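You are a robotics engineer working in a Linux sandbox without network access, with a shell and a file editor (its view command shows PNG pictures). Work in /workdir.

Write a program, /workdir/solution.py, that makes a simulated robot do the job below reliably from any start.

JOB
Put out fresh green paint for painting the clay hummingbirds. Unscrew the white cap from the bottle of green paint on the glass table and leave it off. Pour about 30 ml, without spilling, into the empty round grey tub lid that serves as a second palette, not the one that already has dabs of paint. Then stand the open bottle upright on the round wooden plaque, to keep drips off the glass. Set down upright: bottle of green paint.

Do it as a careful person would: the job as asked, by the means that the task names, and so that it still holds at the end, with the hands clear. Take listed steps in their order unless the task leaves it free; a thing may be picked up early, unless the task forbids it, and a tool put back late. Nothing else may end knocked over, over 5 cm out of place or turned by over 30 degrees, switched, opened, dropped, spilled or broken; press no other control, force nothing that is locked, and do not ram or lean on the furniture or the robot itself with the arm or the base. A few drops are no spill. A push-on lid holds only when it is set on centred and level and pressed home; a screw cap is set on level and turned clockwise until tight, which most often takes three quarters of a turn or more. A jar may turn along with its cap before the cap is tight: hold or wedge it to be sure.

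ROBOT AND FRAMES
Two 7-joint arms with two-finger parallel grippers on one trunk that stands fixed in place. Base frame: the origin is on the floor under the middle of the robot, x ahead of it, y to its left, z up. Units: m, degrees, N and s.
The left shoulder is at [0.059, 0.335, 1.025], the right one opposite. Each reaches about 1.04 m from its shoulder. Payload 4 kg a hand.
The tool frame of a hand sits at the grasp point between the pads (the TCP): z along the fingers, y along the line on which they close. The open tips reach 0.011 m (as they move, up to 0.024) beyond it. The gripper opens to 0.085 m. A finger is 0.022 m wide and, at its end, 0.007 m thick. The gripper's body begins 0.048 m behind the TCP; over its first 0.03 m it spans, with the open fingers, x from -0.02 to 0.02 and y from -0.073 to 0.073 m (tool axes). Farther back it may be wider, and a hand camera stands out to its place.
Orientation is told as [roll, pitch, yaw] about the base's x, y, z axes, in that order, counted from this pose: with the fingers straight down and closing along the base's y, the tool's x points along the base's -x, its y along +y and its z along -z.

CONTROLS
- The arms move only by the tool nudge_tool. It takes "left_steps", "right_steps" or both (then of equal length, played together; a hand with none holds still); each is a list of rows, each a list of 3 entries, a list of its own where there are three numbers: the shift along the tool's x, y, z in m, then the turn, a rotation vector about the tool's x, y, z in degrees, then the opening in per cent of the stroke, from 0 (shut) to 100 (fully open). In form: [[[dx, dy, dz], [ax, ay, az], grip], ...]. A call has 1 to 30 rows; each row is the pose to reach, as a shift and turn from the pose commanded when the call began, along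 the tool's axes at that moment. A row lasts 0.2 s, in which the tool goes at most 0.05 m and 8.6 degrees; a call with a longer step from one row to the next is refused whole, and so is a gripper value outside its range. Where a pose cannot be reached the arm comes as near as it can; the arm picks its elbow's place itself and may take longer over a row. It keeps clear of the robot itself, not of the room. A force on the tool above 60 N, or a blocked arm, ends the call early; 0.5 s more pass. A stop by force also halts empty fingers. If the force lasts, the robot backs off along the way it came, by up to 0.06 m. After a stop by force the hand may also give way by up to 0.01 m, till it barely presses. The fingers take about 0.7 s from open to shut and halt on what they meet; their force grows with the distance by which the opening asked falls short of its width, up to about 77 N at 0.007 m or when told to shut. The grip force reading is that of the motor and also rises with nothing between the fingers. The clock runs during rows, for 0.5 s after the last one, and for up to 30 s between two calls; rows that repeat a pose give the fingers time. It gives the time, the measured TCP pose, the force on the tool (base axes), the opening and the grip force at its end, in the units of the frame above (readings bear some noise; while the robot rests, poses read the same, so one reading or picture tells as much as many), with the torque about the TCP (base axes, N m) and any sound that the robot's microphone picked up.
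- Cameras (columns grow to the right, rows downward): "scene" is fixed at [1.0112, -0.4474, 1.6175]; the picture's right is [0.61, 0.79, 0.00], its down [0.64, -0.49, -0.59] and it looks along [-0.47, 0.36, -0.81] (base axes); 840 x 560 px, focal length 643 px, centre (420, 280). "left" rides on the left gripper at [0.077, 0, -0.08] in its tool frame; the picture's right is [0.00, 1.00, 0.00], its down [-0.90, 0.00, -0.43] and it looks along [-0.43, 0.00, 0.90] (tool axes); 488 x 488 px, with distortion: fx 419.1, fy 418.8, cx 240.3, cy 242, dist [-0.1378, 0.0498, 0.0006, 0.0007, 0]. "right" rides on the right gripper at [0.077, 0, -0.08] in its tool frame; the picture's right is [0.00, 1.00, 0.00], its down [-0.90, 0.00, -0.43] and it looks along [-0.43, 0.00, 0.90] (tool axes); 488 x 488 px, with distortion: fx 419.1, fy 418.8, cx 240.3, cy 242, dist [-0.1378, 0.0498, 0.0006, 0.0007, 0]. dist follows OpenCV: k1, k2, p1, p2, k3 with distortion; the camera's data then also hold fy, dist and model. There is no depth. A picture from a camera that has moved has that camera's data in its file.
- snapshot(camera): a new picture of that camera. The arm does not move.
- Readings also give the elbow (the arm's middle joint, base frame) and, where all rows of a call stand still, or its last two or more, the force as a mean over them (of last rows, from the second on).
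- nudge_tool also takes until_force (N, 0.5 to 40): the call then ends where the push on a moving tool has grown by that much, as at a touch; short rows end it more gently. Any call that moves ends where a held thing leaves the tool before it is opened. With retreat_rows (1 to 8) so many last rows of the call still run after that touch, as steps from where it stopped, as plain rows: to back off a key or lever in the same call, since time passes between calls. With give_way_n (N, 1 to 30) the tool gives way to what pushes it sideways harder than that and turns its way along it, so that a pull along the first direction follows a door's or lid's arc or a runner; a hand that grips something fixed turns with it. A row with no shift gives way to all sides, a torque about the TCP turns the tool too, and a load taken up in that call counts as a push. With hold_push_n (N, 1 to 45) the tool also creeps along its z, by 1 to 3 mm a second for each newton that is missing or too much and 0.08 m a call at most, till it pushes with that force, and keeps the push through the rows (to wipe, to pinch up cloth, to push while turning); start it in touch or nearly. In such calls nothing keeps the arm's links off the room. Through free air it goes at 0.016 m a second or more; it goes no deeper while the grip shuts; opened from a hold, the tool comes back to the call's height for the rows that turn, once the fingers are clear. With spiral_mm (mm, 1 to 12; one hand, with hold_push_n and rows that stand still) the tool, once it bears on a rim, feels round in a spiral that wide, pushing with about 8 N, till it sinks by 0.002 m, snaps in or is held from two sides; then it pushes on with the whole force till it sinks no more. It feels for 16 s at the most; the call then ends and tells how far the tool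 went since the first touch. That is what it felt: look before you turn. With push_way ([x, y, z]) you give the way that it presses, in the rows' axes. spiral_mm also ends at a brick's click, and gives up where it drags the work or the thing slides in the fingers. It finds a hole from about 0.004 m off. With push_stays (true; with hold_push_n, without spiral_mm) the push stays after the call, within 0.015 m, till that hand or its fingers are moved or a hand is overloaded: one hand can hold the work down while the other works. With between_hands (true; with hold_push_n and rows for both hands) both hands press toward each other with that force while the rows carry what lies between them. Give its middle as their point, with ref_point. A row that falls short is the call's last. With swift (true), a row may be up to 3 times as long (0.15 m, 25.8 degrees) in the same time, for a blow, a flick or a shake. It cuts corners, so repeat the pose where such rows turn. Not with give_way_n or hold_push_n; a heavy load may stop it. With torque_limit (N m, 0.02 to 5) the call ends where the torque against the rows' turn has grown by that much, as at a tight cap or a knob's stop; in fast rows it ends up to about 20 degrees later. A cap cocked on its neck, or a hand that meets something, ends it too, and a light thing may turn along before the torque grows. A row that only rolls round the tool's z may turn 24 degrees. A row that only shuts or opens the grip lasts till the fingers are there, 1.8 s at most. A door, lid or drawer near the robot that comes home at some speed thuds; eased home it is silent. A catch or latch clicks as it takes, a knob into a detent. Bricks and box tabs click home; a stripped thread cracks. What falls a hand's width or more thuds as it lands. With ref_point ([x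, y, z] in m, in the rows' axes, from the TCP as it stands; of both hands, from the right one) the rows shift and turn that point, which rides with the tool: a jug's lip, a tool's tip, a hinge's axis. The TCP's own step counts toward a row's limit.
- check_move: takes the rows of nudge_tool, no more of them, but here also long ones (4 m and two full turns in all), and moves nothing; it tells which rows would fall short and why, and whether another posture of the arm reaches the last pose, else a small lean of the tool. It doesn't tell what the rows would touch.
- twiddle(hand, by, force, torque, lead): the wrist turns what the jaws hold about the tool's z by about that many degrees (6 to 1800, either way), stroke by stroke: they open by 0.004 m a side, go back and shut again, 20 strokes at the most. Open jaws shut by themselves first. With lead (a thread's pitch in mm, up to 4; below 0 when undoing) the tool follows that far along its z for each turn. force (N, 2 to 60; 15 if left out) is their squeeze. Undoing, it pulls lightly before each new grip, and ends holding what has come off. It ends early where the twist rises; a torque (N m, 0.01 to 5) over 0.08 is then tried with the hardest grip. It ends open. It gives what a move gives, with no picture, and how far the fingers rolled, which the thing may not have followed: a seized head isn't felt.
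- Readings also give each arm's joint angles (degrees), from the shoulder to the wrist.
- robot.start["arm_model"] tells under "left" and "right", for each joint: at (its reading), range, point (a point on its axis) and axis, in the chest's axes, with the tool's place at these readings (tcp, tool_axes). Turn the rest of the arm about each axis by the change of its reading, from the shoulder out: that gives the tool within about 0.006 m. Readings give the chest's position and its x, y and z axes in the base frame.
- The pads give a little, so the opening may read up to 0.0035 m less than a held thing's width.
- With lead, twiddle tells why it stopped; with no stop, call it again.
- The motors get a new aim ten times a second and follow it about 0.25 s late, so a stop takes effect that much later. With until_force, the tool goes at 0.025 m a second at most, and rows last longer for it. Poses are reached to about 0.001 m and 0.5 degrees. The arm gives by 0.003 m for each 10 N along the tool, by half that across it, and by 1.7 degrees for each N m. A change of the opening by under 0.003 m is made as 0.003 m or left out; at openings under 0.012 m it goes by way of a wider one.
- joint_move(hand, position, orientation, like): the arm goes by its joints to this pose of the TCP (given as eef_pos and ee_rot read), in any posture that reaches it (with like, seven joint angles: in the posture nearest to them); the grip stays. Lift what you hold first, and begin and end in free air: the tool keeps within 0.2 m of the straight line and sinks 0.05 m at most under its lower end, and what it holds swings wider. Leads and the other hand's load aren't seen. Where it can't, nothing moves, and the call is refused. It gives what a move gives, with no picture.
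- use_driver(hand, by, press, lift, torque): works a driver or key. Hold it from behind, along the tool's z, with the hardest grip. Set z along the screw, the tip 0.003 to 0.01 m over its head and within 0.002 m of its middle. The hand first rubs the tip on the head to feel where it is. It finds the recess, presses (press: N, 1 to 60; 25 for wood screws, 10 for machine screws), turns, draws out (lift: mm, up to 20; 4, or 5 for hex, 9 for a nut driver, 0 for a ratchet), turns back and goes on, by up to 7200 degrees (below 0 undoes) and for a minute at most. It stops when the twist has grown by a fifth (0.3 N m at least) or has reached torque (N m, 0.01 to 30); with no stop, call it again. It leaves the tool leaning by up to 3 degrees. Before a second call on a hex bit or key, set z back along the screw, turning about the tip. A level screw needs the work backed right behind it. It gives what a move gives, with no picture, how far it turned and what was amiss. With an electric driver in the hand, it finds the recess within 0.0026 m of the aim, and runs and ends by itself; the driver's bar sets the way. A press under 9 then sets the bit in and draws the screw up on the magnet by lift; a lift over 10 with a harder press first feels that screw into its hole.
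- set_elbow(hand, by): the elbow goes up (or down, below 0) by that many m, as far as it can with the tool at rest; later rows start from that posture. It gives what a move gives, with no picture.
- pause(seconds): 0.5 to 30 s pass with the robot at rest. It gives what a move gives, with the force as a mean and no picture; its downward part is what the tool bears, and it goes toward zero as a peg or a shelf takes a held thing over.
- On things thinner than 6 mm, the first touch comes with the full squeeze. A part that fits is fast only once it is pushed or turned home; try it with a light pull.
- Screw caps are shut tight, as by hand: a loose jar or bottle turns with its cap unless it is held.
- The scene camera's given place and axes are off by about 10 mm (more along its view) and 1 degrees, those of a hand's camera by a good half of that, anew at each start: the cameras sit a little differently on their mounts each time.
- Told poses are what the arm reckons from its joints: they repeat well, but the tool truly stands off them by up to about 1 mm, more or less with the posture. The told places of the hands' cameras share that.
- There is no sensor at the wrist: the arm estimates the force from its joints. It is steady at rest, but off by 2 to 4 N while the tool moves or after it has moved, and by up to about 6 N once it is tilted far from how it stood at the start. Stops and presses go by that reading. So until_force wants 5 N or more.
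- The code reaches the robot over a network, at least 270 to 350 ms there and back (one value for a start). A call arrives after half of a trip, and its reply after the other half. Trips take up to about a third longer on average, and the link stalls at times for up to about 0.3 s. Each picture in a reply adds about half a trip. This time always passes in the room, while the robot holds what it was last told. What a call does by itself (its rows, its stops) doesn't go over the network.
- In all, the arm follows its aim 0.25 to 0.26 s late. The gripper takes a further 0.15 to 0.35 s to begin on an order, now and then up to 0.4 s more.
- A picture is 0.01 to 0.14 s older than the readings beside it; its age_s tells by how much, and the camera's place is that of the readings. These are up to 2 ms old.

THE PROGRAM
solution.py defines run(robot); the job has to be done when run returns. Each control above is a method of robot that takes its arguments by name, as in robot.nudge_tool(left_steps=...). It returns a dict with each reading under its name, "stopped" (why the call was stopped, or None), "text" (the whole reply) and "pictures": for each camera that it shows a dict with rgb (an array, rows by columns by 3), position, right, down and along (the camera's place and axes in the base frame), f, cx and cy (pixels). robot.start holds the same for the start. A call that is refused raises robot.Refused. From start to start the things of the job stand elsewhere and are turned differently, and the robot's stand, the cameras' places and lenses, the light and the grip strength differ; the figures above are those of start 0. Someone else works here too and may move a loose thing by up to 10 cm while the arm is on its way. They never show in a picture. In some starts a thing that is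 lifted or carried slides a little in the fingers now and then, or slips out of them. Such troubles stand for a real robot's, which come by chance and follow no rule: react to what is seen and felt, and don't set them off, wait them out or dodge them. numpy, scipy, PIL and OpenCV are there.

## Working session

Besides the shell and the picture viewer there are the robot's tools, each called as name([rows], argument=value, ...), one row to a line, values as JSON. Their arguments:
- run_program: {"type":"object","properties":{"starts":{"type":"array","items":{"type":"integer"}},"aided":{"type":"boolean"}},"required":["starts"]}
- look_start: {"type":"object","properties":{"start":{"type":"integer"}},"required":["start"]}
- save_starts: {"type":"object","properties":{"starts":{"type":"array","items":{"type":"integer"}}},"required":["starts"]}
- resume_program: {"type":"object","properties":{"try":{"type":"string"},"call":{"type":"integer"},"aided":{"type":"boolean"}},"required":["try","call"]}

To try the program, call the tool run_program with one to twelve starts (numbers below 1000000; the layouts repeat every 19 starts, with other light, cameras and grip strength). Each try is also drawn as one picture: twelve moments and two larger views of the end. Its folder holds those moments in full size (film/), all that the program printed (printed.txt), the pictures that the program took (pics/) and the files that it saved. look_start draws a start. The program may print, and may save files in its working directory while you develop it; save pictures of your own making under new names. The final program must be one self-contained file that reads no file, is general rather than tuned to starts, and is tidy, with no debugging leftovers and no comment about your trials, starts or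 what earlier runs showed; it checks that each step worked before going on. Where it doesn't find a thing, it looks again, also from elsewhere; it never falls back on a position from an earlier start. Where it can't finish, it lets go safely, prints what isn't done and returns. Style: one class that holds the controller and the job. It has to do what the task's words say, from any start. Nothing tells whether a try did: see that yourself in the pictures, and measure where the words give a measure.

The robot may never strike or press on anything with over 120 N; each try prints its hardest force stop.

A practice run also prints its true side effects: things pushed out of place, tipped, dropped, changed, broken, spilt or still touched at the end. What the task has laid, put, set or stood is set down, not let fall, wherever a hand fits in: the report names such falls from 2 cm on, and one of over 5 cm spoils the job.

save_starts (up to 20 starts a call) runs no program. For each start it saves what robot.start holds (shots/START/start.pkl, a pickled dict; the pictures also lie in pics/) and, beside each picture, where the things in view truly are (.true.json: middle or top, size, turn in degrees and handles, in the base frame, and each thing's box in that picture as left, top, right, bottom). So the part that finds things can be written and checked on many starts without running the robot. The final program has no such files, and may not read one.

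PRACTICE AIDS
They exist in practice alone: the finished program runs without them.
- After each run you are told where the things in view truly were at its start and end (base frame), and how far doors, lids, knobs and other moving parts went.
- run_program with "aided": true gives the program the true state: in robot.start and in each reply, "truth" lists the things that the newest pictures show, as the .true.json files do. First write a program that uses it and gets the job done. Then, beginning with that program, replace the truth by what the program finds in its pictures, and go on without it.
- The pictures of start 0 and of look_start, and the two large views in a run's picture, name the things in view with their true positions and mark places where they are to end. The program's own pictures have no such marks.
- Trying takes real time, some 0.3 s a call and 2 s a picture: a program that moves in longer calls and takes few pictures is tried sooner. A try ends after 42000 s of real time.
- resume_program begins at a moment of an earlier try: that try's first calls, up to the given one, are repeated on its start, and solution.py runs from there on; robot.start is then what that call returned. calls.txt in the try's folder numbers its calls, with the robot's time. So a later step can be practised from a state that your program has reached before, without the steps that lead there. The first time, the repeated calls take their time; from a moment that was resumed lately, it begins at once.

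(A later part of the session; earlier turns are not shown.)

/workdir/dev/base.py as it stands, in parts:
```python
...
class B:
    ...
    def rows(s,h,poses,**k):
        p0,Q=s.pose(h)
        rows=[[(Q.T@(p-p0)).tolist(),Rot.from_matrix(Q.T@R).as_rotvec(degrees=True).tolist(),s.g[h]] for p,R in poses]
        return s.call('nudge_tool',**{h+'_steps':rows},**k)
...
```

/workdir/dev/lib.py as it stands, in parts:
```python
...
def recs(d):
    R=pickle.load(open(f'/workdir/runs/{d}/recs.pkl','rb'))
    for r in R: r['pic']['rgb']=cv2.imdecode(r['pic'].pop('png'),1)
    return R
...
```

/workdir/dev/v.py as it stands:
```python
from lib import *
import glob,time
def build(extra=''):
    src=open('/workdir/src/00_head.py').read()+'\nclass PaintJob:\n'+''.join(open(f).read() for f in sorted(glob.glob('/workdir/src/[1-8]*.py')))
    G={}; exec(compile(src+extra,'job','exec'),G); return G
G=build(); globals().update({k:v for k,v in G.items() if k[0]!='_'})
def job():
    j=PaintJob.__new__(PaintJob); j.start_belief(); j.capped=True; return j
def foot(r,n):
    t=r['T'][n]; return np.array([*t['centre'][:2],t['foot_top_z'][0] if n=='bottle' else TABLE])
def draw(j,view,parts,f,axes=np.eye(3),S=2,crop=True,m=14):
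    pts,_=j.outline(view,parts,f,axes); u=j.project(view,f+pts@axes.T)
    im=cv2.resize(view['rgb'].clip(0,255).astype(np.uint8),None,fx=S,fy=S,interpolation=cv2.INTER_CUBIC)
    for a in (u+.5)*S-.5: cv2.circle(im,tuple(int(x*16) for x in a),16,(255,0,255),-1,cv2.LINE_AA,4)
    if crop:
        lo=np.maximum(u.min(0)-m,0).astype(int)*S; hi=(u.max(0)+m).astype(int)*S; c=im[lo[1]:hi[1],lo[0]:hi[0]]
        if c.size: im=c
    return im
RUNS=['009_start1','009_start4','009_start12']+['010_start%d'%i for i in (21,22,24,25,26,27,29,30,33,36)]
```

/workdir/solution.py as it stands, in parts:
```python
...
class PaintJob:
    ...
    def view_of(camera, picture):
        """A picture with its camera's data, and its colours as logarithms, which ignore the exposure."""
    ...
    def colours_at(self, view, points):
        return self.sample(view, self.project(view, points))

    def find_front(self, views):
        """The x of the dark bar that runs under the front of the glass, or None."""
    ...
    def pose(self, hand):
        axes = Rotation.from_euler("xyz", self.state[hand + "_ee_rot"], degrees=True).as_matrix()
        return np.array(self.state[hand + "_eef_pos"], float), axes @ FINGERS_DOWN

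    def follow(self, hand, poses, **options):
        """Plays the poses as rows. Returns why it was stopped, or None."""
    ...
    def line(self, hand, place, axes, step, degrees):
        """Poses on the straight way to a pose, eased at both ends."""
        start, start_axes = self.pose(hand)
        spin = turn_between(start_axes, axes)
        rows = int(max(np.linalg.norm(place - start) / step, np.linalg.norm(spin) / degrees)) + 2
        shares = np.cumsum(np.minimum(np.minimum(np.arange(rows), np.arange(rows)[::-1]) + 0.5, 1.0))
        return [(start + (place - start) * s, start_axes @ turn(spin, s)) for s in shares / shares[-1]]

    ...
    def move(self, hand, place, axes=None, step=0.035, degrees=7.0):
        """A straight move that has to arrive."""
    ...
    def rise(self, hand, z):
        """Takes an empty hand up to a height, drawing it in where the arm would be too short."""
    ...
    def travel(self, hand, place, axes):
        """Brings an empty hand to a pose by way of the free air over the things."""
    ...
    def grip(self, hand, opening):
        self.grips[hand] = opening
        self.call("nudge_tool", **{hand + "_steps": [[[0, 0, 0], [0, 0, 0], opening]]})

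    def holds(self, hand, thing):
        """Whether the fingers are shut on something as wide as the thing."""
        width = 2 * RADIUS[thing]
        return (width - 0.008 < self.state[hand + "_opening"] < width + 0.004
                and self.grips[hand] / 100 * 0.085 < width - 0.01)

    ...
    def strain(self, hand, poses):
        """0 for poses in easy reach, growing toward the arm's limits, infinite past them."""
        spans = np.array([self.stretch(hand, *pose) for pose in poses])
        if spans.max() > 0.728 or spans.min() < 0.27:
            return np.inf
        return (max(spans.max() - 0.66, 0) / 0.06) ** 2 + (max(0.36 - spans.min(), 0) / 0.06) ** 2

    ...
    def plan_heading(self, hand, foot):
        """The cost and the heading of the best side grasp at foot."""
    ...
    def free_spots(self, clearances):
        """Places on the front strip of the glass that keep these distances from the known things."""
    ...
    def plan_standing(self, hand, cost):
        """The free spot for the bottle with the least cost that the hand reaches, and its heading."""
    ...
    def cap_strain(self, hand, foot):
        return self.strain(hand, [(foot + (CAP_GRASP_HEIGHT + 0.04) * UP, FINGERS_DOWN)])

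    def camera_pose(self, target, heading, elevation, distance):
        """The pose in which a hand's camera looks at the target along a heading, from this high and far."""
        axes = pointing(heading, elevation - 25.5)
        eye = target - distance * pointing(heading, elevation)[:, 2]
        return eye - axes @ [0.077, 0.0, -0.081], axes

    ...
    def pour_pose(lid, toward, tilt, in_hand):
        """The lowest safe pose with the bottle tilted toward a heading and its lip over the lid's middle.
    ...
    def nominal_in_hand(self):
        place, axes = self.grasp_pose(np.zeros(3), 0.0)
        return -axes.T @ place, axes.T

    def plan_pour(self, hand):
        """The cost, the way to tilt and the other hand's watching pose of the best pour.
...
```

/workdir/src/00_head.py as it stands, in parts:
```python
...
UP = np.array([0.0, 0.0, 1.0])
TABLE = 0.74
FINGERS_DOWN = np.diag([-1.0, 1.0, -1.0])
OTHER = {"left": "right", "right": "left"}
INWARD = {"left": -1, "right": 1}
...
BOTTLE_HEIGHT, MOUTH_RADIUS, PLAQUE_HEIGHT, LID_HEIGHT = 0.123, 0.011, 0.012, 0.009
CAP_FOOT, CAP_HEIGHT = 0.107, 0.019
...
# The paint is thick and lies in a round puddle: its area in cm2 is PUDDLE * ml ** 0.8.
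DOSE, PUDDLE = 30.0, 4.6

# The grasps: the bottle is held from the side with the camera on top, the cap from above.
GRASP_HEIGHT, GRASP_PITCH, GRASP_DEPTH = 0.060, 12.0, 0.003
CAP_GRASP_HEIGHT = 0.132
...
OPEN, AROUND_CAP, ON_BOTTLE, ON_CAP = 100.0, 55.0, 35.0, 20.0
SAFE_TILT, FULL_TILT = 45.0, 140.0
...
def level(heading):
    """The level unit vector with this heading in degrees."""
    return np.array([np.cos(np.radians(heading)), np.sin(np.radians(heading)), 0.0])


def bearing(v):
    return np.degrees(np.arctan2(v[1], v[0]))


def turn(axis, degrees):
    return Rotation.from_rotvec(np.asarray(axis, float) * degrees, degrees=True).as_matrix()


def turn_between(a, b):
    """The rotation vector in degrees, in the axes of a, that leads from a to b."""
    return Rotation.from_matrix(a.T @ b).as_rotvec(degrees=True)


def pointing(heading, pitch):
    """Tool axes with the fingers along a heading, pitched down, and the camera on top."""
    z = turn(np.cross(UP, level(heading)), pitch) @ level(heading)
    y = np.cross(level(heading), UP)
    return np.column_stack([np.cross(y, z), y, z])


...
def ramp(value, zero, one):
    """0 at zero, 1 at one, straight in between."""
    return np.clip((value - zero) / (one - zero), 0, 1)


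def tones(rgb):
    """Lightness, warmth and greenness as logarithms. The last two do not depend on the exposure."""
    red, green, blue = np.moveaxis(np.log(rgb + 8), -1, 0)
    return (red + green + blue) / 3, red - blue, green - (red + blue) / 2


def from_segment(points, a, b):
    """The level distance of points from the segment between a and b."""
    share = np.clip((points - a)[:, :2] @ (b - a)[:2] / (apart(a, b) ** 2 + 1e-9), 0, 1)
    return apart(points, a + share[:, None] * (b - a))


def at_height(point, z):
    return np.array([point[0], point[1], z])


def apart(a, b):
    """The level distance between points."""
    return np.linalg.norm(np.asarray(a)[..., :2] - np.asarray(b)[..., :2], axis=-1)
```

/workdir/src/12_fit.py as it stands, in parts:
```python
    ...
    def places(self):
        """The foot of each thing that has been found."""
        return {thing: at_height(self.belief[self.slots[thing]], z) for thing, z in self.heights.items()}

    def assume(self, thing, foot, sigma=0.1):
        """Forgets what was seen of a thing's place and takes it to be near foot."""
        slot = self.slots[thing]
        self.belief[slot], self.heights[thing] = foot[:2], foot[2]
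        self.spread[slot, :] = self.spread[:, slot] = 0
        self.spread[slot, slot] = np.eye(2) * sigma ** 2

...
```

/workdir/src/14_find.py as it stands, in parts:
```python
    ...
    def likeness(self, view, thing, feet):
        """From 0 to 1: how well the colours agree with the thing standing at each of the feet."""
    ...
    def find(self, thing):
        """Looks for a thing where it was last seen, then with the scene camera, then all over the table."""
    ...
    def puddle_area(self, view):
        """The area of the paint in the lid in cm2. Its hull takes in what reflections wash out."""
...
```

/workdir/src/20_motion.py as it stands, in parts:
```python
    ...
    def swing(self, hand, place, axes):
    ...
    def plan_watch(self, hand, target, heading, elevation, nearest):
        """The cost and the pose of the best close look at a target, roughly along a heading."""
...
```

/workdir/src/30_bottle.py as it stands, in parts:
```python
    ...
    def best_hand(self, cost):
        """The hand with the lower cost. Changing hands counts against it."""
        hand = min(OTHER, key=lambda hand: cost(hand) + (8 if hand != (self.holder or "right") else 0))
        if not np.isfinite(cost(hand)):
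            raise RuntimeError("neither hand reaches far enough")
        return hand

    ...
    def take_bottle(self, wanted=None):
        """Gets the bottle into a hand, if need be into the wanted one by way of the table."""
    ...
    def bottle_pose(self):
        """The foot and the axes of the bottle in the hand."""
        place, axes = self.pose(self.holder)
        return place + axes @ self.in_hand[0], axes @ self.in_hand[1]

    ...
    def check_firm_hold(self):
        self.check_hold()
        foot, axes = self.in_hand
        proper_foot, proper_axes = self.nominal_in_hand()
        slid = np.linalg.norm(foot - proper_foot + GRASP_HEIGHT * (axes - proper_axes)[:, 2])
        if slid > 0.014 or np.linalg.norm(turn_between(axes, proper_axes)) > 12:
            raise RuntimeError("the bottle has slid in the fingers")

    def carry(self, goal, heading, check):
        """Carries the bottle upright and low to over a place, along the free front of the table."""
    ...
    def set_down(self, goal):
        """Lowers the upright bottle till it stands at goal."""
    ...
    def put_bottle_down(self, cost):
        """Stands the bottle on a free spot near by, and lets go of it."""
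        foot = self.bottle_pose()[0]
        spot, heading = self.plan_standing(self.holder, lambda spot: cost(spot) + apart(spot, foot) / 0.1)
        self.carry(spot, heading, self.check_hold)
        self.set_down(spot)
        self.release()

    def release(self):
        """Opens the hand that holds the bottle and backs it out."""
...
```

```bash
cd /workdir; cat > src/40_job.py <<'E'

    # ------------------------------------------------------------------ the job

    def survey(self):
        """Finds the front of the table and the three things."""
        views = []
        for hand in OTHER:
            self.swing(hand, *self.camera_pose(np.array([0.74, -0.22 * INWARD[hand], TABLE]), 0, 64, 0.56))
            views.append(self.look(hand))
        for thing in ("lid", "plaque", "bottle"):
            if not any([self.sight(view, thing) for view in views]):
                self.find(thing)
        self.front = self.find_front(views) or min(place[0] for place in self.places.values()) + 0.01

    def uncap(self):
        """One hand holds the bottle on the table while the other unscrews the cap and sets it aside."""
        self.take_bottle()
        helper, start = OTHER[self.holder], self.places["bottle"]
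        if self.cap_strain(helper, start) > 0.5:
            spot, heading = self.plan_standing(
                self.holder, lambda spot: self.cap_strain(helper, spot) + apart(spot, start) / 0.2)
            self.carry(spot, heading, self.check_firm_hold)
            self.set_down(spot)
        self.reach_for_cap(helper)
        self.unscrew(helper)
        self.put_cap_down(helper)

    def reach_for_cap(self, hand):
        """Centres the hand on the cap from two opposite views, and lowers the fingers around it."""
        heading = bearing(self.pose(self.holder)[1][:, 2])
        over = (CAP_GRASP_HEIGHT + 0.04) * UP
        self.grip(hand, AROUND_CAP)
        self.travel(hand, self.places["bottle"] + over, pointing(heading - 80, 90))
        for roll in (80, 0):
            if not self.sight(self.look(hand), "bottle"):
                raise RuntimeError("the cap is not seen from above")
            self.move(hand, self.places["bottle"] + over, pointing(heading + roll, 90))
        self.sight(self.look(self.holder), "bottle")
        down = self.line(hand, self.places["bottle"] + CAP_GRASP_HEIGHT * UP, self.pose(hand)[1], 0.005, 5.0)
        if self.follow(hand, down, until_force=12.0):
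            raise RuntimeError("the fingers do not get around the cap")

    def unscrew(self, hand):
        """Turns the cap till it is off its thread, lifts it and looks at the neck."""
        self.grips[hand] = ON_CAP
        for _ in range(3):
            self.call("twiddle", hand=hand, by=-720, force=30, lead=-3)
            if self.holds(hand, "cap"):
                break
        else:
            raise RuntimeError("the cap does not come off its thread")
        place, axes = self.pose(hand)
        self.follow(hand, self.line(hand, place + 0.03 * UP, axes, 0.005, 5.0), until_force=12.0)
        foot, bottle_axes = self.bottle_pose()
        side = foot + np.array([[-MOUTH_RADIUS, y, z] for y in (-0.003, 0.003) for z in (0.111, 0.114, 0.117)]) @ bottle_axes.T
        if np.median(tones(self.colours_at(self.look(self.holder), side))[2]) < 0.08:
            raise RuntimeError("the cap is still on the bottle")
        self.capped = False

    def put_cap_down(self, hand):
        """Sets the cap on the glass, on the hand's own side of the bottle and out of the bottle's way."""
        bottle, lid, plaque = (self.places[thing] for thing in ("bottle", "lid", "plaque"))
        spots = self.free_spots({"lid": 0.06, "plaque": 0.06, "bottle": 0.11})
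        spots = spots[(bottle - spots)[:, 1] * INWARD[hand] < -0.0][:0] if False else spots
        aside = np.minimum(from_segment(spots, bottle, lid), from_segment(spots, lid, plaque))
        costs = (apart(spots, bottle) / 0.1 + 2 * ramp(aside, 0.07, 0.03)
                 + 20 * ((spots - bottle)[:, 1] * INWARD[hand] < 0.08) * 0
                 + [self.strain(hand, [(spot + 0.12 * UP, FINGERS_DOWN)]) for spot in spots])
        spot = spots[costs.argmin()]
E
python - <<'E'
s=open('/workdir/src/40_job.py').read()
a=s.index('        spots = spots[(bottle - spots)')
s=s[:a]+'''        spots = spots[(bottle - spots)[:, 1] * INWARD[hand] > 0.08]
        aside = np.minimum(from_segment(spots, bottle, lid), from_segment(spots, lid, plaque))
        strains = [self.strain(hand, [(spot + 0.12 * UP, FINGERS_DOWN)]) for spot in spots]
        spot = spots[np.argmin(apart(spots, bottle) / 0.1 + 2 * ramp(aside, 0.07, 0.03) + strains)]
        self.move(hand, at_height(spot, self.pose(hand)[0][2]), step=0.025)
        self.move(hand, spot + 0.04 * UP, step=0.025)
        self.lower_to_touch(hand, TABLE + CAP_GRASP_HEIGHT - CAP_FOOT)
        if self.holds(hand, "cap"):
            self.assume("cap", spot)
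        else:
            print("The cap slipped out of the fingers.")
        self.grip(hand, AROUND_CAP)
        self.rise(hand, TABLE + 0.12)
        self.grip(hand, OPEN)

    def pour(self):
        """Takes the bottle over the lid and doses the paint while the other hand watches the puddle."""
        self.find("lid")
        self.take_bottle(self.best_hand(lambda hand: self.plan_pour(hand)[0]))
        watcher = OTHER[self.holder]
        for _ in range(4):
            cost, toward, watch = self.plan_pour(self.holder)
            if not np.isfinite(cost):
                raise RuntimeError("the lid is out of this hand's reach")
            lid = self.places["lid"]
            self.carry(lid - MOUTH_RADIUS * level(toward[0]), toward[0] - 90 * toward[1], self.check_firm_hold)
            self.travel(watcher, *watch)
            try:
                self.tilt_to(SAFE_TILT, lid, toward)
                self.check_firm_hold()
                if self.sight(self.look(watcher), "lid") and apart(lid, self.places["lid"]) < 0.015:
                    lid = self.places["lid"]
                    self.poured = self.dose(lid, toward)
            finally:
                self.tilt_to(0.0, lid, toward)
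                self.rise(watcher, TABLE + 0.28)
            if self.poured:
                return
            self.find("lid")
        raise RuntimeError("the lid does not stay in its place")

    def tilt_to(self, tilt, lid, toward, rest=0):
        """Turns the bottle about its lip, which stays over the lid's middle, and rests for so many rows."""
        tilts = np.linspace(self.tilt, tilt, int(abs(tilt - self.tilt) / 4) + 2)[1:].tolist() + [tilt] * rest
        self.tilt = tilt
        stopped = self.follow(self.holder, [self.pour_pose(lid, toward, angle, self.in_hand) for angle in tilts])
        if stopped:
            raise RuntimeError(f"the pouring hand was stopped: {stopped}")

    def measure_paint(self):
        """The millilitres in the lid, or None if the lid has been moved."""
        view = self.look(OTHER[self.holder])
        foot = self.search(view, "lid")
        if foot is None or apart(foot, self.places["lid"]) > 0.012:
            return None
        self.millilitres = (self.puddle_area(view) / PUDDLE) ** 1.25
        return self.millilitres

    def dose(self, lid, toward):
        """Tilts on by little, ever slower as the dose nears, and checks it when the paint has settled.

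        Returns False if the lid is moved meanwhile.
        """
        self.pouring = True
        tilt, amount = SAFE_TILT + 15, self.measure_paint()
        while amount is not None and amount < DOSE - 2:
            flow, clock, first = 0.0, self.state["clock"], amount
            while amount is not None and amount + LAG * flow < DOSE:
                if tilt > FULL_TILT:
                    raise RuntimeError("the bottle gives no more paint")
                self.tilt_to(tilt, lid, toward, rest=6)
                before, amount = amount, self.measure_paint()
                flow, clock = ((amount or 0) - before) / (self.state["clock"] - clock), self.state["clock"]
                wanted = np.clip((DOSE - (amount or 0)) / 14, 0.45, 1.4)
                tilt += 2.5 if amount == 0 else np.clip(1.6 * wanted - 0.9 * flow, -1.0, 1.5)
            self.tilt_to(SAFE_TILT, lid, toward)
            self.call("pause", seconds=6)
            amount = self.measure_paint()
        return amount is not None

    def stand_on_plaque(self):
        """Sets the bottle on the middle of the plaque, watched from the side, and looks at the result."""
        self.take_bottle(self.best_hand(lambda hand: self.plan_heading(hand, self.places["plaque"])[0]))
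        hand, watcher = self.holder, OTHER[self.holder]

        def is_over_plaque(within):
            return self.sight(self.look(watcher), "plaque") and apart(self.bottle_pose()[0], self.places["plaque"]) < within

        for _ in range(5):
            plaque = self.places["plaque"]
            cost, heading = self.plan_heading(hand, plaque)
            if not np.isfinite(cost):
                raise RuntimeError("the plaque is out of this hand's reach")
            self.carry(plaque, heading, self.check_firm_hold)
            self.travel(watcher, *self.plan_watch(watcher, plaque, heading - 85 * INWARD[hand], 36, 0.34)[1])
            if is_over_plaque(0.012):
                self.set_down(self.places["plaque"] + PLAQUE_HEIGHT * UP)
                if is_over_plaque(0.012):
                    break
            self.rise(watcher, TABLE + 0.28)
            if apart(plaque, self.places["plaque"]) < 0.012:
                spot, heading = self.plan_standing(hand, lambda spot: abs(apart(spot, plaque) - 0.2))
                self.carry(spot, heading, self.check_firm_hold)
                self.find("plaque")
        else:
            raise RuntimeError("the bottle could not be brought over the plaque")
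        self.release()
        self.stood = self.stands_on_plaque([self.look(watcher), self.look(hand)])
        self.rise(watcher, TABLE + 0.28)

    def stands_on_plaque(self, views):
        seen = [any([self.sight(view, thing) for view in views]) for thing in ("plaque", "bottle")]
        return all(seen) and apart(self.places["bottle"], self.places["plaque"]) < 0.018

    def let_go(self):
        """Sets down what the hands hold, and takes them out of the way."""
        for hand in OTHER:
            if hand != self.holder:
                if self.holds(hand, "cap") and not self.capped:
                    self.put_cap_down(hand)
                self.grip(hand, OPEN)
                self.rise(hand, TABLE + 0.28)
        if self.holder and self.lifted and self.holds(self.holder, "bottle"):
            try:
                self.put_bottle_down(lambda spot: 0.0)
            except (RuntimeError, self.robot.Refused):
                if self.holds(self.holder, "bottle"):
                    self.lower_to_touch(self.holder, TABLE + GRASP_HEIGHT)
        if self.holder:
            self.release()

    def steps_left(self):
        steps = [(self.front is None, self.survey, "finding the things"),
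                 (self.capped, self.uncap, "taking the cap off"),
                 (not self.poured, self.pour, f"pouring the paint (about {self.millilitres:.0f} ml are in the lid)"),
                 (not self.stood, self.stand_on_plaque, "standing the bottle on the plaque")]
        return [(step, name) for is_open, step, name in steps if is_open]

    def run(self):
        """Does the steps in their order. After a setback it lets go and takes the step up again."""
        for _ in range(10):
            if not self.steps_left():
                break
            step, name = self.steps_left()[0]
            try:
                step()
            except (RuntimeError, self.robot.Refused) as setback:
                print(f"Setback in {name}: {setback}.")
                try:
                    self.let_go()
                except (RuntimeError, self.robot.Refused) as setback:
                    print(f"Setback in letting go: {setback}.")
        if self.steps_left():
            print("Not done: " + "; ".join(name for _, name in self.steps_left()) + ".")
        else:
            print(f"Done, with about {self.millilitres:.0f} ml of paint in the lid.")
'''
open('/workdir/src/40_job.py','w').write(s)
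s=open('/workdir/src/00_head.py').read()
s=s.replace('DOSE, PUDDLE = 30.0, 4.6','DOSE, PUDDLE = 30.0, 4.6\nLAG = 7.0  # s for which the puddle grows on after the bottle is tilted back')
open('/workdir/src/00_head.py','w').write(s)
E
cat > src/90_run.py <<'E'


def run(robot):
    PaintJob(robot).run()
E
cat > dev/trace.py <<'E'


import pickle, traceback
class Dev(PaintJob):
    """logs calls; compares with truth where given"""
    def __init__(s,robot):
        super().__init__(robot); s.log=open('log.txt','w'); s.T={}; s.depth=0; s.recs=[]; s.upd(robot.start); s.n=0
    def p(s,*a): print('  '*s.depth+' '.join(str(np.round(x,4).tolist()) if isinstance(x,(np.ndarray,float)) else str(x) for x in a),file=s.log,flush=True)
    def upd(s,r):
        for t in r.get('truth') or []:
            n={'bottle of green paint':'bottle','spare tub lid':'lid','round wooden plaque':'plaque'}.get(t['name'])
            if n: s.T[n]=t
    def call(s,control,**k):
        r=super().call(control,**k); s.n+=1
        if r['stopped']: s.p('STOP',control,r['clock'],r['stopped'])
        for w in ('sound','heard','thud'):
            if w in r['text']: s.p('SOUND',r['clock'],[l for l in r['text'].split('\n') if w in l]); break
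        return r
    def look(s,camera):
        r=s.robot.snapshot(camera=camera); s.upd(r); s.n+=1; p=dict(r['pictures'][camera]); v=s.view_of(camera,p); p['png']=cv2.imencode('.png',p.pop('rgb'))[1]
        import sys; tag=sys._getframe(1).f_code.co_name
        s.recs.append(dict(tag=tag,cam=camera,pic=p,T=dict(s.T),belief=s.belief.copy(),places=s.places,capped=s.capped,tilt=s.tilt,in_hand=s.in_hand,state={k:v for k,v in s.state.items() if k.startswith(('left','right','clock'))}))
        v['n']=len(s.recs)-1; return v
    def fit_standing(s,view,thing,foot,*a):
        f,sup=super().fit_standing(view,thing,foot,*a); s.fits.append((round(float(sup*s.likeness(view,thing,f[None])[0]),2),round(sup,2))); return f,sup
    def search(s,view,thing):
        s.fits=[]; return super().search(view,thing)
    def sight(s,view,thing):
        old=s.places.get(thing); r=super().sight(view,thing); new=s.places.get(thing)
        e=((new-s.T[thing]['centre'])[:2]*1e3).round(1) if r and thing in s.T else ''
        s.p('sight #%d'%view['n'],view['camera'],thing,r,new,'moved %.1f'%(apart(old,new)*1e3) if old is not None else '','err',e,sorted(s.fits)[::-1][:2]); return r
    def check_hold(s):
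        s.sup=[]; h=s.holder
        try: super().check_hold()
        finally:
            f,a=s.in_hand; f0,a0=s.nominal_in_hand(); bf,ba=s.bottle_pose(); b=s.T.get('bottle')
            s.p('hold #%d'%(len(s.recs)-1),s.state['clock'],'op',s.state[h+'_opening'],'slid',((f-f0+GRASP_HEIGHT*(a-a0)[:,2])*1e3).round(1),'lean',turn_between(a0,a).round(1),s.sup,
               *(('err',((bf+.0615*ba[:,2]-b['centre'])*1e3).round(1),'tilt',round(np.degrees(np.arccos(ba[2,2])),1),b['tilt']) if b else ()))
    def support(s,*a):
        r=super().support(*a); getattr(s,'sup',[]).append(round(r,2)); return r
    def lower_to_touch(s,hand,expected):
        r=super().lower_to_touch(hand,expected); s.p('touch',hand,r,s.state[hand+'_ft_force']); return r
    def measure_paint(s):
        r=super().measure_paint(); s.p('paint #%d'%(len(s.recs)-1),s.state['clock'],'tilt %.1f'%s.tilt,r if r is None else 'ml %.1f area %.1f'%(r,PUDDLE*r**.8),max(s.fits)); return r
def _wrap(name):
    def f(s,*a,**k):
        s.p('>',name,s.state['clock'],'call',s.n,*[x for x in a if isinstance(x,(str,float,np.ndarray)) and np.size(x)<4]); s.depth+=1
        try: return getattr(PaintJob,name)(s,*a,**k)
        except Exception as e: s.p('EXC',repr(e)[:200]); raise
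        finally: s.depth-=1
    setattr(Dev,name,f)
for _n in 'survey uncap pour stand_on_plaque let_go find approach close_on_bottle carry set_down put_bottle_down release reach_for_cap unscrew put_cap_down dose'.split(): _wrap(_n)
def run(robot):
    d=Dev(robot)
    try: d.run()
    except Exception as e: d.p(traceback.format_exc()); print('CRASH',repr(e)[:200])
    d.p('end',d.state['clock'],'front',d.front,d.places)
    pickle.dump(d.recs,open('recs.pkl','wb'))
E
cat > mk.sh <<'E'
#!/bin/bash
# mk.sh [extra files]: no argument builds the final program
cd /workdir
(cat src/00_head.py; echo; echo "class PaintJob:"; cat src/05*.py src/[1-8]*.py; if [ $# = 0 ]; then cat src/90_run.py; else cat "$@"; fi) > solution.py
python -m pyflakes solution.py 2>/dev/null; python -c "import ast;ast.parse(open('solution.py').read())"
E
chmod +x mk.sh; ./mk.sh dev/trace.py; sed -i "s#src/\[1-8\]\*.py')))#src/[1-8]*.py')+glob.glob('/workdir/src/05*.py')))#; s/j.capped=True; return j/j.capped=True; j.pouring=False; return j/" dev/v.py; wc -l solution.py
```

```text
1006 solution.py
```

run_program(starts=[22], aided=true)

```text
start 22: the program ran to its end; ended at 352 s after 166 calls; force stops 0; side effects: none; picture: runs/011_start22/film.png
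truly, at the start (base frame, m): bottle of green paint middle [0.672, 0.145, 0.801], turned -142.0 degrees; spare tub lid middle [0.843, -0.069, 0.745], turned 33.0 degrees; round wooden plaque middle [0.678, -0.312, 0.746], turned -158.0 degrees; bottle cap middle [0.672, 0.145, 0.857], turned -142.0 degrees
truly, at the end (base frame, m): bottle of green paint middle [0.678, -0.31, 0.813], turned -133.0 degrees; spare tub lid middle [0.843, -0.069, 0.745], turned 33.0 degrees; round wooden plaque middle [0.678, -0.312, 0.746], turned -158.0 degrees; bottle cap middle [0.905, -0.295, 0.857], turned -80.0 degrees; bottle cap middle [0.908, -0.23, 0.857], turned -100.0 degrees; bottle of yellow paint middle [0.905, -0.295, 0.801], turned -80.0 degrees; bottle of orange paint middle [0.908, -0.23, 0.801], turned -100.0 degrees; bottle cap middle [0.962, -0.285, 0.857], turned -70.0 degrees; bottle of blue paint middle [0.962, -0.285, 0.801], turned -70.0 degrees; turntable plate middle [0.97, -0.48, 0.787], turned to -0.0 degrees (shut 0.0, open 360.0); painting turntable middle [0.97, -0.48, 0.76], turned 0.0 degrees
truly, parts that move: turntable plate turns from 0 (shut) to 360 (open) degrees: -0 at the start, -0 to -0 on the way, -0 at the end
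Setback in pouring the paint (about 0 ml are in the lid): the bottle has slid in the fingers.
Done, with about 30 ml of paint in the lid.
```

```bash
cd /workdir; cut -c1-190 runs/011_start22/log.txt
```

```text
> survey 0.0 call 0
  sight #0 left lid True [0.8527, -0.0733, 0.74]  err [9.7, -4.3] [(0.88, 0.88), (0.86, 0.86)]
  sight #1 right lid True [0.85, -0.0713, 0.74] moved 3.4 err [7.0, -2.3] [(0.97, 0.97), (0.97, 0.97)]
  sight #0 left plaque False None  err  [(0.14, 0.38), (0.14, 0.38)]
  sight #1 right plaque True [0.6838, -0.3167, 0.74]  err [5.8, -4.7] [(0.69, 0.76), (0.11, 0.25)]
  sight #0 left bottle True [0.6781, 0.145, 0.74]  err [6.1, -0.0] [(0.66, 0.74)]
  sight #1 right bottle False [0.6781, 0.145, 0.74] moved 0.0 err  [(0.0, 0.23)]
> uncap 22.7 call 4
  > approach 22.7 call 4 right
    sight #2 right bottle True [0.6779, 0.1438, 0.74] moved 1.2 err [5.9, -1.2] [(0.65, 0.75), (0.64, 0.75)]
    sight #3 right bottle True [0.6778, 0.1438, 0.74] moved 0.1 err [5.8, -1.2] [(0.69, 0.81), (0.68, 0.81)]
    sight #4 right bottle True [0.6774, 0.1436, 0.74] moved 0.4 err [5.4, -1.4] [(0.56, 0.73), (0.55, 0.73)]
    sight #5 right bottle True [0.6771, 0.1436, 0.74] moved 0.3 err [5.1, -1.4] [(0.64, 0.78), (0.64, 0.77)]
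    sight #6 right bottle True [0.6771, 0.1436, 0.74] moved 0.1 err [5.1, -1.4] [(0.48, 0.66), (0.48, 0.66)]
  > close_on_bottle 46.6 call 16 right
    sight #7 right bottle True [0.6779, 0.1426, 0.74] moved 1.3 err [2.9, 0.6] [(0.4, 0.66), (0.4, 0.66)]
    hold #8 49.1 op 0.0426 slid [-1.2, 1.2, 0.4] lean [0.0, 0.5, 0.0] [0.59] err [2.9, 0.5, -0.7] tilt 0.5 0
  > reach_for_cap 49.1 call 19 left
    sight #9 left bottle True [0.6775, 0.1406, 0.74] moved 2.1 err [2.5, -1.4] [(0.33, 0.69), (0.33, 0.69)]
    sight #10 left bottle True [0.6758, 0.143, 0.74] moved 3.0 err [0.8, 1.0] [(0.47, 0.61), (0.47, 0.6)]
    sight #11 right bottle True [0.6757, 0.143, 0.74] moved 0.0 err [0.7, 1.0] [(0.34, 0.63), (0.34, 0.63)]
  > unscrew 72.4 call 28 left
    STOP twiddle 107.7 it has come off its thread and is still held
  > put_cap_down 110.1 call 31 left
    STOP nudge_tool 118.4 stopped in row 13 (left hand): the force on the tool changed by as much as was asked; the commanded pose now lies on the row's line, as far along as the tool got
    touch left -0.0011 [-0.6, -0.6, 1.4]
> pour 123.2 call 37
  > find 123.2 call 37 lid
    sight #13 left lid True [0.8439, -0.0676, 0.74] moved 0.4 err [0.9, 1.4] [(1.0, 1.0), (1.0, 1.0)]
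  > carry 131.5 call 40 [0.8458, -0.0784, 0.74]
    hold #14 134.0 op 0.0422 slid [-1.1, -0.1, -2.4] lean [0.0, 0.1, -0.0] [0.73] err [0.8, 1.1, 0.3] tilt 0.3 0
    hold #15 136.6 op 0.0414 slid [-5.1, -1.1, -4.8] lean [0.0, -2.1, 0.0] [0.68] err [0.6, 1.2, 0.1] tilt 2.3 2
    hold #16 139.6 op 0.0414 slid [-5.5, -0.7, -4.7] lean [0.0, -2.1, 0.0] [0.6] err [0.4, 0.3, -0.6] tilt 0.1 0
    hold #17 142.3 op 0.0414 slid [-9.5, -0.9, -6.4] lean [0.0, -6.2, 0.0] [0.68] err [1.3, 0.7, 0.2] tilt 3.9 3
    hold #18 144.5 op 0.0414 slid [-8.8, -0.5, -6.5] lean [0.0, -6.1, 0.0] [0.69] err [1.8, 0.8, -0.2] tilt 0.2 1
  hold #19 157.3 op 0.0414 slid [-13.4, 0.7, -8.8] lean [-0.0, -8.2, 0.0] [0.64] err [0.8, -0.7, 0.2] tilt 45.0 45
  EXC RuntimeError('the bottle has slid in the fingers')
> let_go 163.2 call 56
  > put_bottle_down 164.3 call 57
    > carry 164.3 call 57 [0.742, -0.11, 0.74] 8.226
      hold #20 166.5 op 0.0414 slid [-12.6, -0.2, -8.9] lean [-0.0, -8.4, 0.0] [0.63] err [0.6, 1.0, 0.3] tilt 0.2 0
    > set_down 166.5 call 59 [0.742, -0.11, 0.74]
      STOP nudge_tool 171.3 stopped in row 10 (right hand): the force on the tool changed by as much as was asked; the commanded pose now lies on the row's line, as far along as the tool got
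      touch right -0.0002 [0.4, 0.6, 3.2]
      hold #21 171.3 op 0.0414 slid [-12.8, -0.5, -9.0] lean [-0.0, -8.2, 0.0] [0.63] err [0.8, 0.2, -0.9] tilt 0.1 0
    > release 171.3 call 62
> pour 178.0 call 65
  > find 178.0 call 65 lid
    sight #22 right lid True [0.8441, -0.0675, 0.74] moved 0.2 err [1.1, 1.5] [(0.86, 0.86), (0.86, 0.86)]
  > approach 188.4 call 69 right
    sight #23 right bottle True [0.7426, -0.1093, 0.74] moved 0.5 err [0.6, 0.7] [(0.8, 0.8), (0.8, 0.8)]
    sight #24 right bottle True [0.7428, -0.1092, 0.74] moved 0.2 err [0.8, 0.8] [(0.79, 0.79), (0.79, 0.79)]
    sight #25 right bottle True [0.7429, -0.1093, 0.74] moved 0.1 err [0.9, 0.7] [(0.8, 0.8), (0.79, 0.79)]
    sight #26 right bottle True [0.7429, -0.1093, 0.74] moved 0.0 err [0.9, 0.7] [(0.74, 0.76), (0.74, 0.75)]
    sight #27 right bottle True [0.7428, -0.1094, 0.74] moved 0.1 err [0.8, 0.6] [(0.77, 0.77), (0.77, 0.77)]
  > close_on_bottle 202.5 call 80 right
    sight #28 right bottle True [0.743, -0.1087, 0.74] moved 0.6 err [1.0, 0.3] [(0.55, 0.73), (0.55, 0.73)]
    hold #29 205.1 op 0.0422 slid [-0.9, -0.4, 1.3] lean [-0.0, 0.0, -0.0] [0.74] err [1.2, 0.3, -0.9] tilt 0.3 0
  > carry 205.1 call 83 [0.846, -0.0786, 0.74]
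    hold #30 208.1 op 0.0422 slid [-0.6, -0.8, 0.9] lean [-0.0, 0.0, 0.0] [0.71] err [0.8, 0.1, -1.0] tilt 0.3 0
    hold #31 211.0 op 0.0422 slid [0.2, 0.1, 0.6] lean [-0.0, -0.1, -0.0] [0.7] err [1.1, -0.0, -0.9] tilt 0.2 0
  hold #32 222.1 op 0.0422 slid [-1.2, 0.3, 0.8] lean [-0.0, -0.4, -0.0] [0.6] err [0.6, -0.0, -0.3] tilt 45.0 45
  sight #33 left lid True [0.8442, -0.068, 0.74] moved 0.2 err [1.2, 1.0] [(0.72, 0.98), (0.71, 0.97)]
  > dose 222.1 call 92 [0.8442, -0.068, 0.74]
    paint #34 222.1 tilt 45.0 ml 0.0 area 0.0 (0.73, 0.99)
    paint #35 226.8 tilt 60.0 ml 0.0 area 0.0 (0.77, 1.0)
    paint #36 229.8 tilt 62.5 ml 0.0 area 0.0 (0.78, 1.0)
    paint #37 232.8 tilt 65.0 ml 0.0 area 0.0 (0.77, 0.98)
    paint #38 235.7 tilt 67.5 ml 0.0 area 0.0 (0.79, 0.99)
    paint #39 238.6 tilt 70.0 ml 0.0 area 0.0 (0.79, 0.98)
    paint #40 241.4 tilt 72.5 ml 0.0 area 0.0 (0.81, 1.0)
    paint #41 244.4 tilt 75.0 ml 0.0 area 0.0 (0.82, 1.0)
    paint #42 247.3 tilt 77.5 ml 0.0 area 0.0 (0.84, 0.99)
    paint #43 250.1 tilt 80.0 ml 0.0 area 0.0 (0.84, 0.99)
    paint #44 253.0 tilt 82.5 ml 0.0 area 0.0 (0.86, 0.99)
    paint #45 256.0 tilt 85.0 ml 0.0 area 0.0 (0.87, 1.0)
    paint #46 258.9 tilt 87.5 ml 0.0 area 0.0 (0.87, 1.0)
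    paint #47 261.7 tilt 90.0 ml 1.0 area 4.8 (0.83, 0.99)
    paint #48 264.6 tilt 91.5 ml 5.0 area 16.7 (0.8, 0.99)
    paint #49 267.5 tilt 92.5 ml 9.4 area 27.6 (0.79, 0.96)
    paint #50 270.4 tilt 93.4 ml 13.9 area 37.7 (0.82, 1.0)
    paint #51 273.3 tilt 93.8 ml 17.8 area 46.1 (0.7, 0.98)
    paint #52 276.2 tilt 94.0 ml 20.8 area 52.2 (0.82, 0.99)
    paint #53 279.1 tilt 94.1 ml 23.6 area 57.7 (0.81, 1.0)
    paint #54 290.0 tilt 45.0 ml 24.5 area 59.5 (0.81, 0.98)
    paint #55 295.4 tilt 94.0 ml 24.4 area 59.3 (0.82, 1.0)
    paint #56 298.3 tilt 94.7 ml 25.0 area 60.4 (0.79, 1.0)
    paint #57 301.3 tilt 95.3 ml 27.4 area 65.0 (0.84, 1.0)
    paint #58 312.2 tilt 45.0 ml 29.7 area 69.3 (0.78, 0.96)
> stand_on_plaque 318.2 call 145
  > carry 318.2 call 145 [0.6794, -0.3125, 0.74] 32.0801
    hold #59 319.9 op 0.0422 slid [-4.2, 0.1, -2.4] lean [-0.0, -3.9, -0.0] [0.74] err [0.8, 0.2, -0.2] tilt 3.6 3
    hold #60 322.5 op 0.0422 slid [-4.2, -0.5, -2.7] lean [-0.0, -3.7, 0.0] [0.73] err [0.3, 0.9, 0.4] tilt 0.2 0
    hold #61 325.4 op 0.0422 slid [-3.9, -0.2, -2.5] lean [-0.0, -3.8, 0.0] [0.71] err [0.5, 0.6, 0.4] tilt 0.2 0
    hold #62 328.1 op 0.0422 slid [-4.0, -0.4, -2.6] lean [-0.0, -3.8, 0.0] [0.69] err [0.7, 0.7, 0.4] tilt 0.0 0
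  sight #63 left plaque True [0.6778, -0.3091, 0.74] moved 3.8 err [-0.2, 2.9] [(0.28, 0.69), (0.13, 0.35)]
  > set_down 336.4 call 156 [0.6778, -0.3091, 0.752]
    STOP nudge_tool 340.9 stopped in row 9 (right hand): the force on the tool changed by as much as was asked; the commanded pose now lies on the row's line, as far along as the tool got
    touch right 0.0004 [0.8, 0.1, 2.7]
    hold #64 340.9 op 0.0422 slid [-4.4, -0.3, -2.8] lean [-0.0, -3.7, -0.0] [0.69] err [0.6, 1.1, -0.5] tilt 0.0 0
  sight #65 left plaque True [0.6773, -0.3081, 0.74] moved 1.1 err [-0.7, 3.9] [(0.21, 0.68), (0.13, 0.28)]
  > release 340.9 call 160
  sight #66 left plaque True [0.6771, -0.3077, 0.74] moved 0.5 err [-0.9, 4.3] [(0.31, 0.75), (0.3, 0.74)]
  sight #67 right plaque True [0.6777, -0.3088, 0.74] moved 1.2 err [-0.3, 3.2] [(0.41, 0.68), (0.4, 0.67)]
  sight #66 left bottle True [0.6791, -0.3082, 0.752] moved 0.8 err [1.1, 1.8] [(0.76, 0.76), (0.75, 0.75)]
  sight #67 right bottle True [0.6786, -0.3081, 0.752] moved 0.5 err [0.6, 1.9] [(0.73, 0.77), (0.73, 0.77)]
end 351.9 front 0.642 {'lid': array([ 0.84455028, -0.06782814,  0.74      ]), 'plaque': array([ 0.67767558, -0.30882016,  0.74      ]), 'bottle': array([ 0.67858668, -0.30805097,  0.752     
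```

View /workdir/runs/011_start22/film.png

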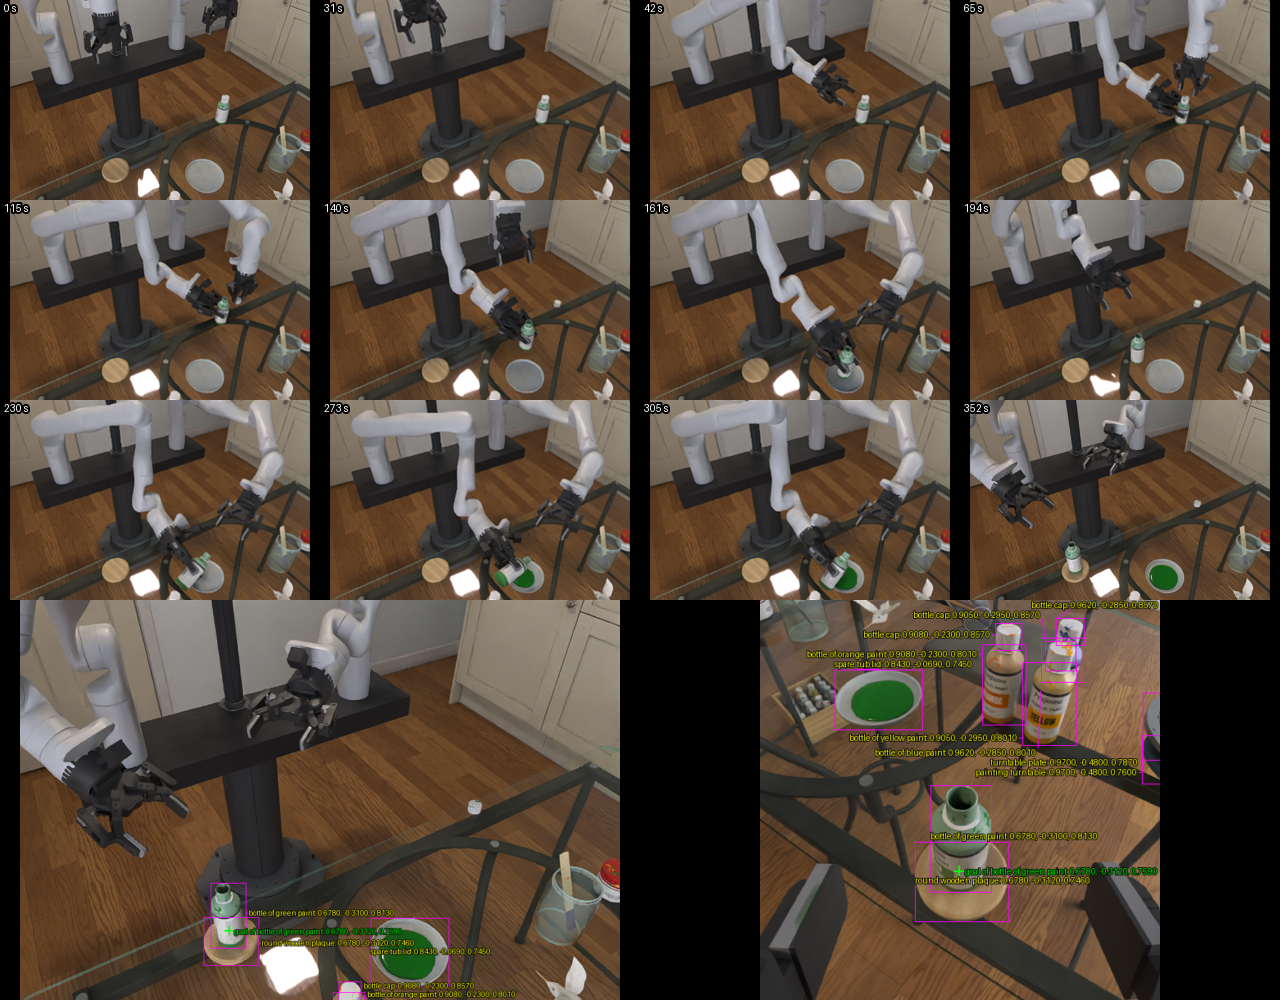

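```bash
cd /workdir; sed -n '88,96p;138,148p' runs/011_start22/calls.txt; cat > dev/dump.py <<'E'


def dump(j):
    j.grips['right']=ON_BOTTLE
    j.rise('left',TABLE+.36)
    p,a=j.pose('right'); hd=bearing(a[:,2]); j.move('right',p+.08*UP,step=.02)
    j.move('right',np.array([.66,-.15,TABLE+.2]),turn(level(10),-45)@pointing(10,12),step=.02,degrees=3)
    p,a=j.pose('right')
    j.follow('right',[(p,turn(level(10),-t)@a) for t in np.arange(4,125,4)])
    j.call('pause',seconds=30); j.call('pause',seconds=20); print(j.state['right_ee_rot'])
def run(robot):
    j=PaintJob.__new__(PaintJob); j.robot=robot; j.state=robot.start; j.grips={'left':OPEN,'right':ON_BOTTLE}
    j.shoulders={'left':np.array([.059,.335,1.025]),'right':np.array([.059,-.335,1.025])}
    dump(j)
E
./mk.sh dev/dump.py
```

```text
88 216.8 s joint_move
89 218.8 s nudge_tool
90 222.1 s nudge_tool
91 222.4 s snapshot
92 223.0 s snapshot
93 223.6 s snapshot
94 226.8 s nudge_tool
95 227.1 s snapshot
96 229.8 s nudge_tool
138 298.7 s snapshot
139 301.3 s nudge_tool
140 301.6 s snapshot
141 305.4 s nudge_tool
142 312.2 s pause
143 312.5 s snapshot
144 316.1 s nudge_tool
145 318.2 s nudge_tool
146 319.9 s nudge_tool
147 320.2 s snapshot
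148 322.5 s nudge_tool
```

resume_program(try="011_start22", call=90)

```text
start 22: the program ran to its end; ended at 289 s after 7 calls; force stops 0; side effects: paint green tipped; spilled 67 ml or g; paint green is still touched; something was spilt; picture: runs/012_start22/film.png
truly, at the start (base frame, m): bottle of green paint middle [0.672, 0.145, 0.801], turned -142.0 degrees; spare tub lid middle [0.843, -0.069, 0.745], turned 33.0 degrees; round wooden plaque middle [0.678, -0.312, 0.746], turned -158.0 degrees; bottle cap middle [0.672, 0.145, 0.857], turned -142.0 degrees
truly, at the end (base frame, m): bottle of green paint middle [0.662, -0.148, 0.939], turned 175.0 degrees; spare tub lid middle [0.843, -0.069, 0.745], turned 33.0 degrees; round wooden plaque middle [0.678, -0.312, 0.746], turned -158.0 degrees; bottle cap middle [0.908, -0.23, 0.857], turned -100.0 degrees; bottle of orange paint middle [0.908, -0.23, 0.801], turned -100.0 degrees; wooden stirring stick middle [0.918, 0.189, 0.814], turned 8.0 degrees; bottle cap middle [0.962, -0.285, 0.857], turned -70.0 degrees; brush jar middle [0.93, 0.18, 0.797], turned 0.0 degrees; bare clay hummingbird middle [1.023, 0.08, 0.764], turned -160.0 degrees; pot lid middle [0.925, 0.33, 0.787], turned -90.0 degrees; bottle cap middle [0.634, 0.27, 0.749], turned 168.0 degrees
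truly, parts that move: turntable plate turns from 0 (shut) to 360 (open) degrees: -0 at the start, -0 to -0 on the way, -0 at the end
[136.5, -73.9, -127.4]
```

resume_program(try="011_start22", call=142)

```text
start 22: the program ran to its end; ended at 379 s after 7 calls; force stops 0; side effects: paint green tipped; spilled 40 ml or g; paint green is still touched; something was spilt; picture: runs/013_start22/film.png
truly, at the start (base frame, m): bottle of green paint middle [0.672, 0.145, 0.801], turned -142.0 degrees; spare tub lid middle [0.843, -0.069, 0.745], turned 33.0 degrees; round wooden plaque middle [0.678, -0.312, 0.746], turned -158.0 degrees; bottle cap middle [0.672, 0.145, 0.857], turned -142.0 degrees
truly, at the end (base frame, m): bottle of green paint middle [0.66, -0.149, 0.94], turned 176.0 degrees; spare tub lid middle [0.843, -0.069, 0.745], turned 33.0 degrees; round wooden plaque middle [0.678, -0.312, 0.746], turned -158.0 degrees; bottle cap middle [0.908, -0.23, 0.857], turned -100.0 degrees; bottle of orange paint middle [0.908, -0.23, 0.801], turned -100.0 degrees; bottle of yellow paint middle [0.905, -0.295, 0.801], turned -80.0 degrees; wooden stirring stick middle [0.918, 0.189, 0.814], turned 8.0 degrees; bottle cap middle [0.962, -0.285, 0.857], turned -70.0 degrees; brush jar middle [0.93, 0.18, 0.797], turned 0.0 degrees; bottle of blue paint middle [0.962, -0.285, 0.801], turned -70.0 degrees; bare clay hummingbird middle [1.023, 0.08, 0.764], turned -160.0 degrees; pot lid middle [0.925, 0.33, 0.787], turned -90.0 degrees; bottle cap middle [0.634, 0.27, 0.749], turned 168.0 degrees
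[135.9, -73.9, -127.0]
```

```bash
cd /workdir; ls runs | tail -5; ls -la --time-style=full-iso runs/011_start22 runs/012_start22 runs/013_start22 | cut -c24-; cat runs/013_start22/calls.txt | tail -9; wc -l src/*
```

```text
010_start33
010_start36
011_start22
012_start22
013_start22


nt     4096 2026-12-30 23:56:19.377382490 +0000 .
nt     4096 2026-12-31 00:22:01.245447523 +0000 ..
nt     3533 1970-01-01 00:00:00.000000000 +0000 calls.txt
nt     4096 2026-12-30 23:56:19.357382489 +0000 film
nt  1718532 1970-01-01 00:00:00.000000000 +0000 film.png
nt     8574 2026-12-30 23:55:53.926096738 +0000 log.txt
nt     4096 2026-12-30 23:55:50.707754456 +0000 pics
nt      138 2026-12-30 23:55:53.926096738 +0000 printed.txt
nt 25524633 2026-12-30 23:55:53.937381416 +0000 recs.pkl
nt    53365 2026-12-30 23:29:59.694809686 +0000 solution.py



nt    4096 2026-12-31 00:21:43.981446795 +0000 .
nt    4096 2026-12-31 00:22:01.245447523 +0000 ..
nt    2020 1970-01-01 00:00:00.000000000 +0000 calls.txt
nt    4096 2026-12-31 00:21:43.969446794 +0000 film
nt 1622748 1970-01-01 00:00:00.000000000 +0000 film.png
nt      23 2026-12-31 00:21:14.527123355 +0000 printed.txt
nt   50229 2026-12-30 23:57:18.724420390 +0000 solution.py



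nt    4096 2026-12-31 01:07:24.773562397 +0000 .
nt    4096 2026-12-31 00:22:01.245447523 +0000 ..
nt    3152 1970-01-01 00:00:00.000000000 +0000 calls.txt
nt    4096 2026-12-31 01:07:24.769562397 +0000 film
nt 1464501 1970-01-01 00:00:00.000000000 +0000 film.png
nt      23 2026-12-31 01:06:49.996581684 +0000 printed.txt
nt   50229 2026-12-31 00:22:01.253909637 +0000 solution.py
141 305.4 s nudge_tool
142 312.2 s pause
143 314.8 s nudge_tool
144 316.6 s nudge_tool
145 319.6 s nudge_tool
146 326.4 s nudge_tool
147 327.4 s nudge_tool
148 358.3 s pause
149 379.1 s pause
  115 src/00_head.py
   11 src/05_init.py
   52 src/10_camera.py
  114 src/12_fit.py
   94 src/14_find.py
  195 src/20_motion.py
  146 src/30_bottle.py
  219 src/40_job.py
    4 src/90_run.py
  950 total
```

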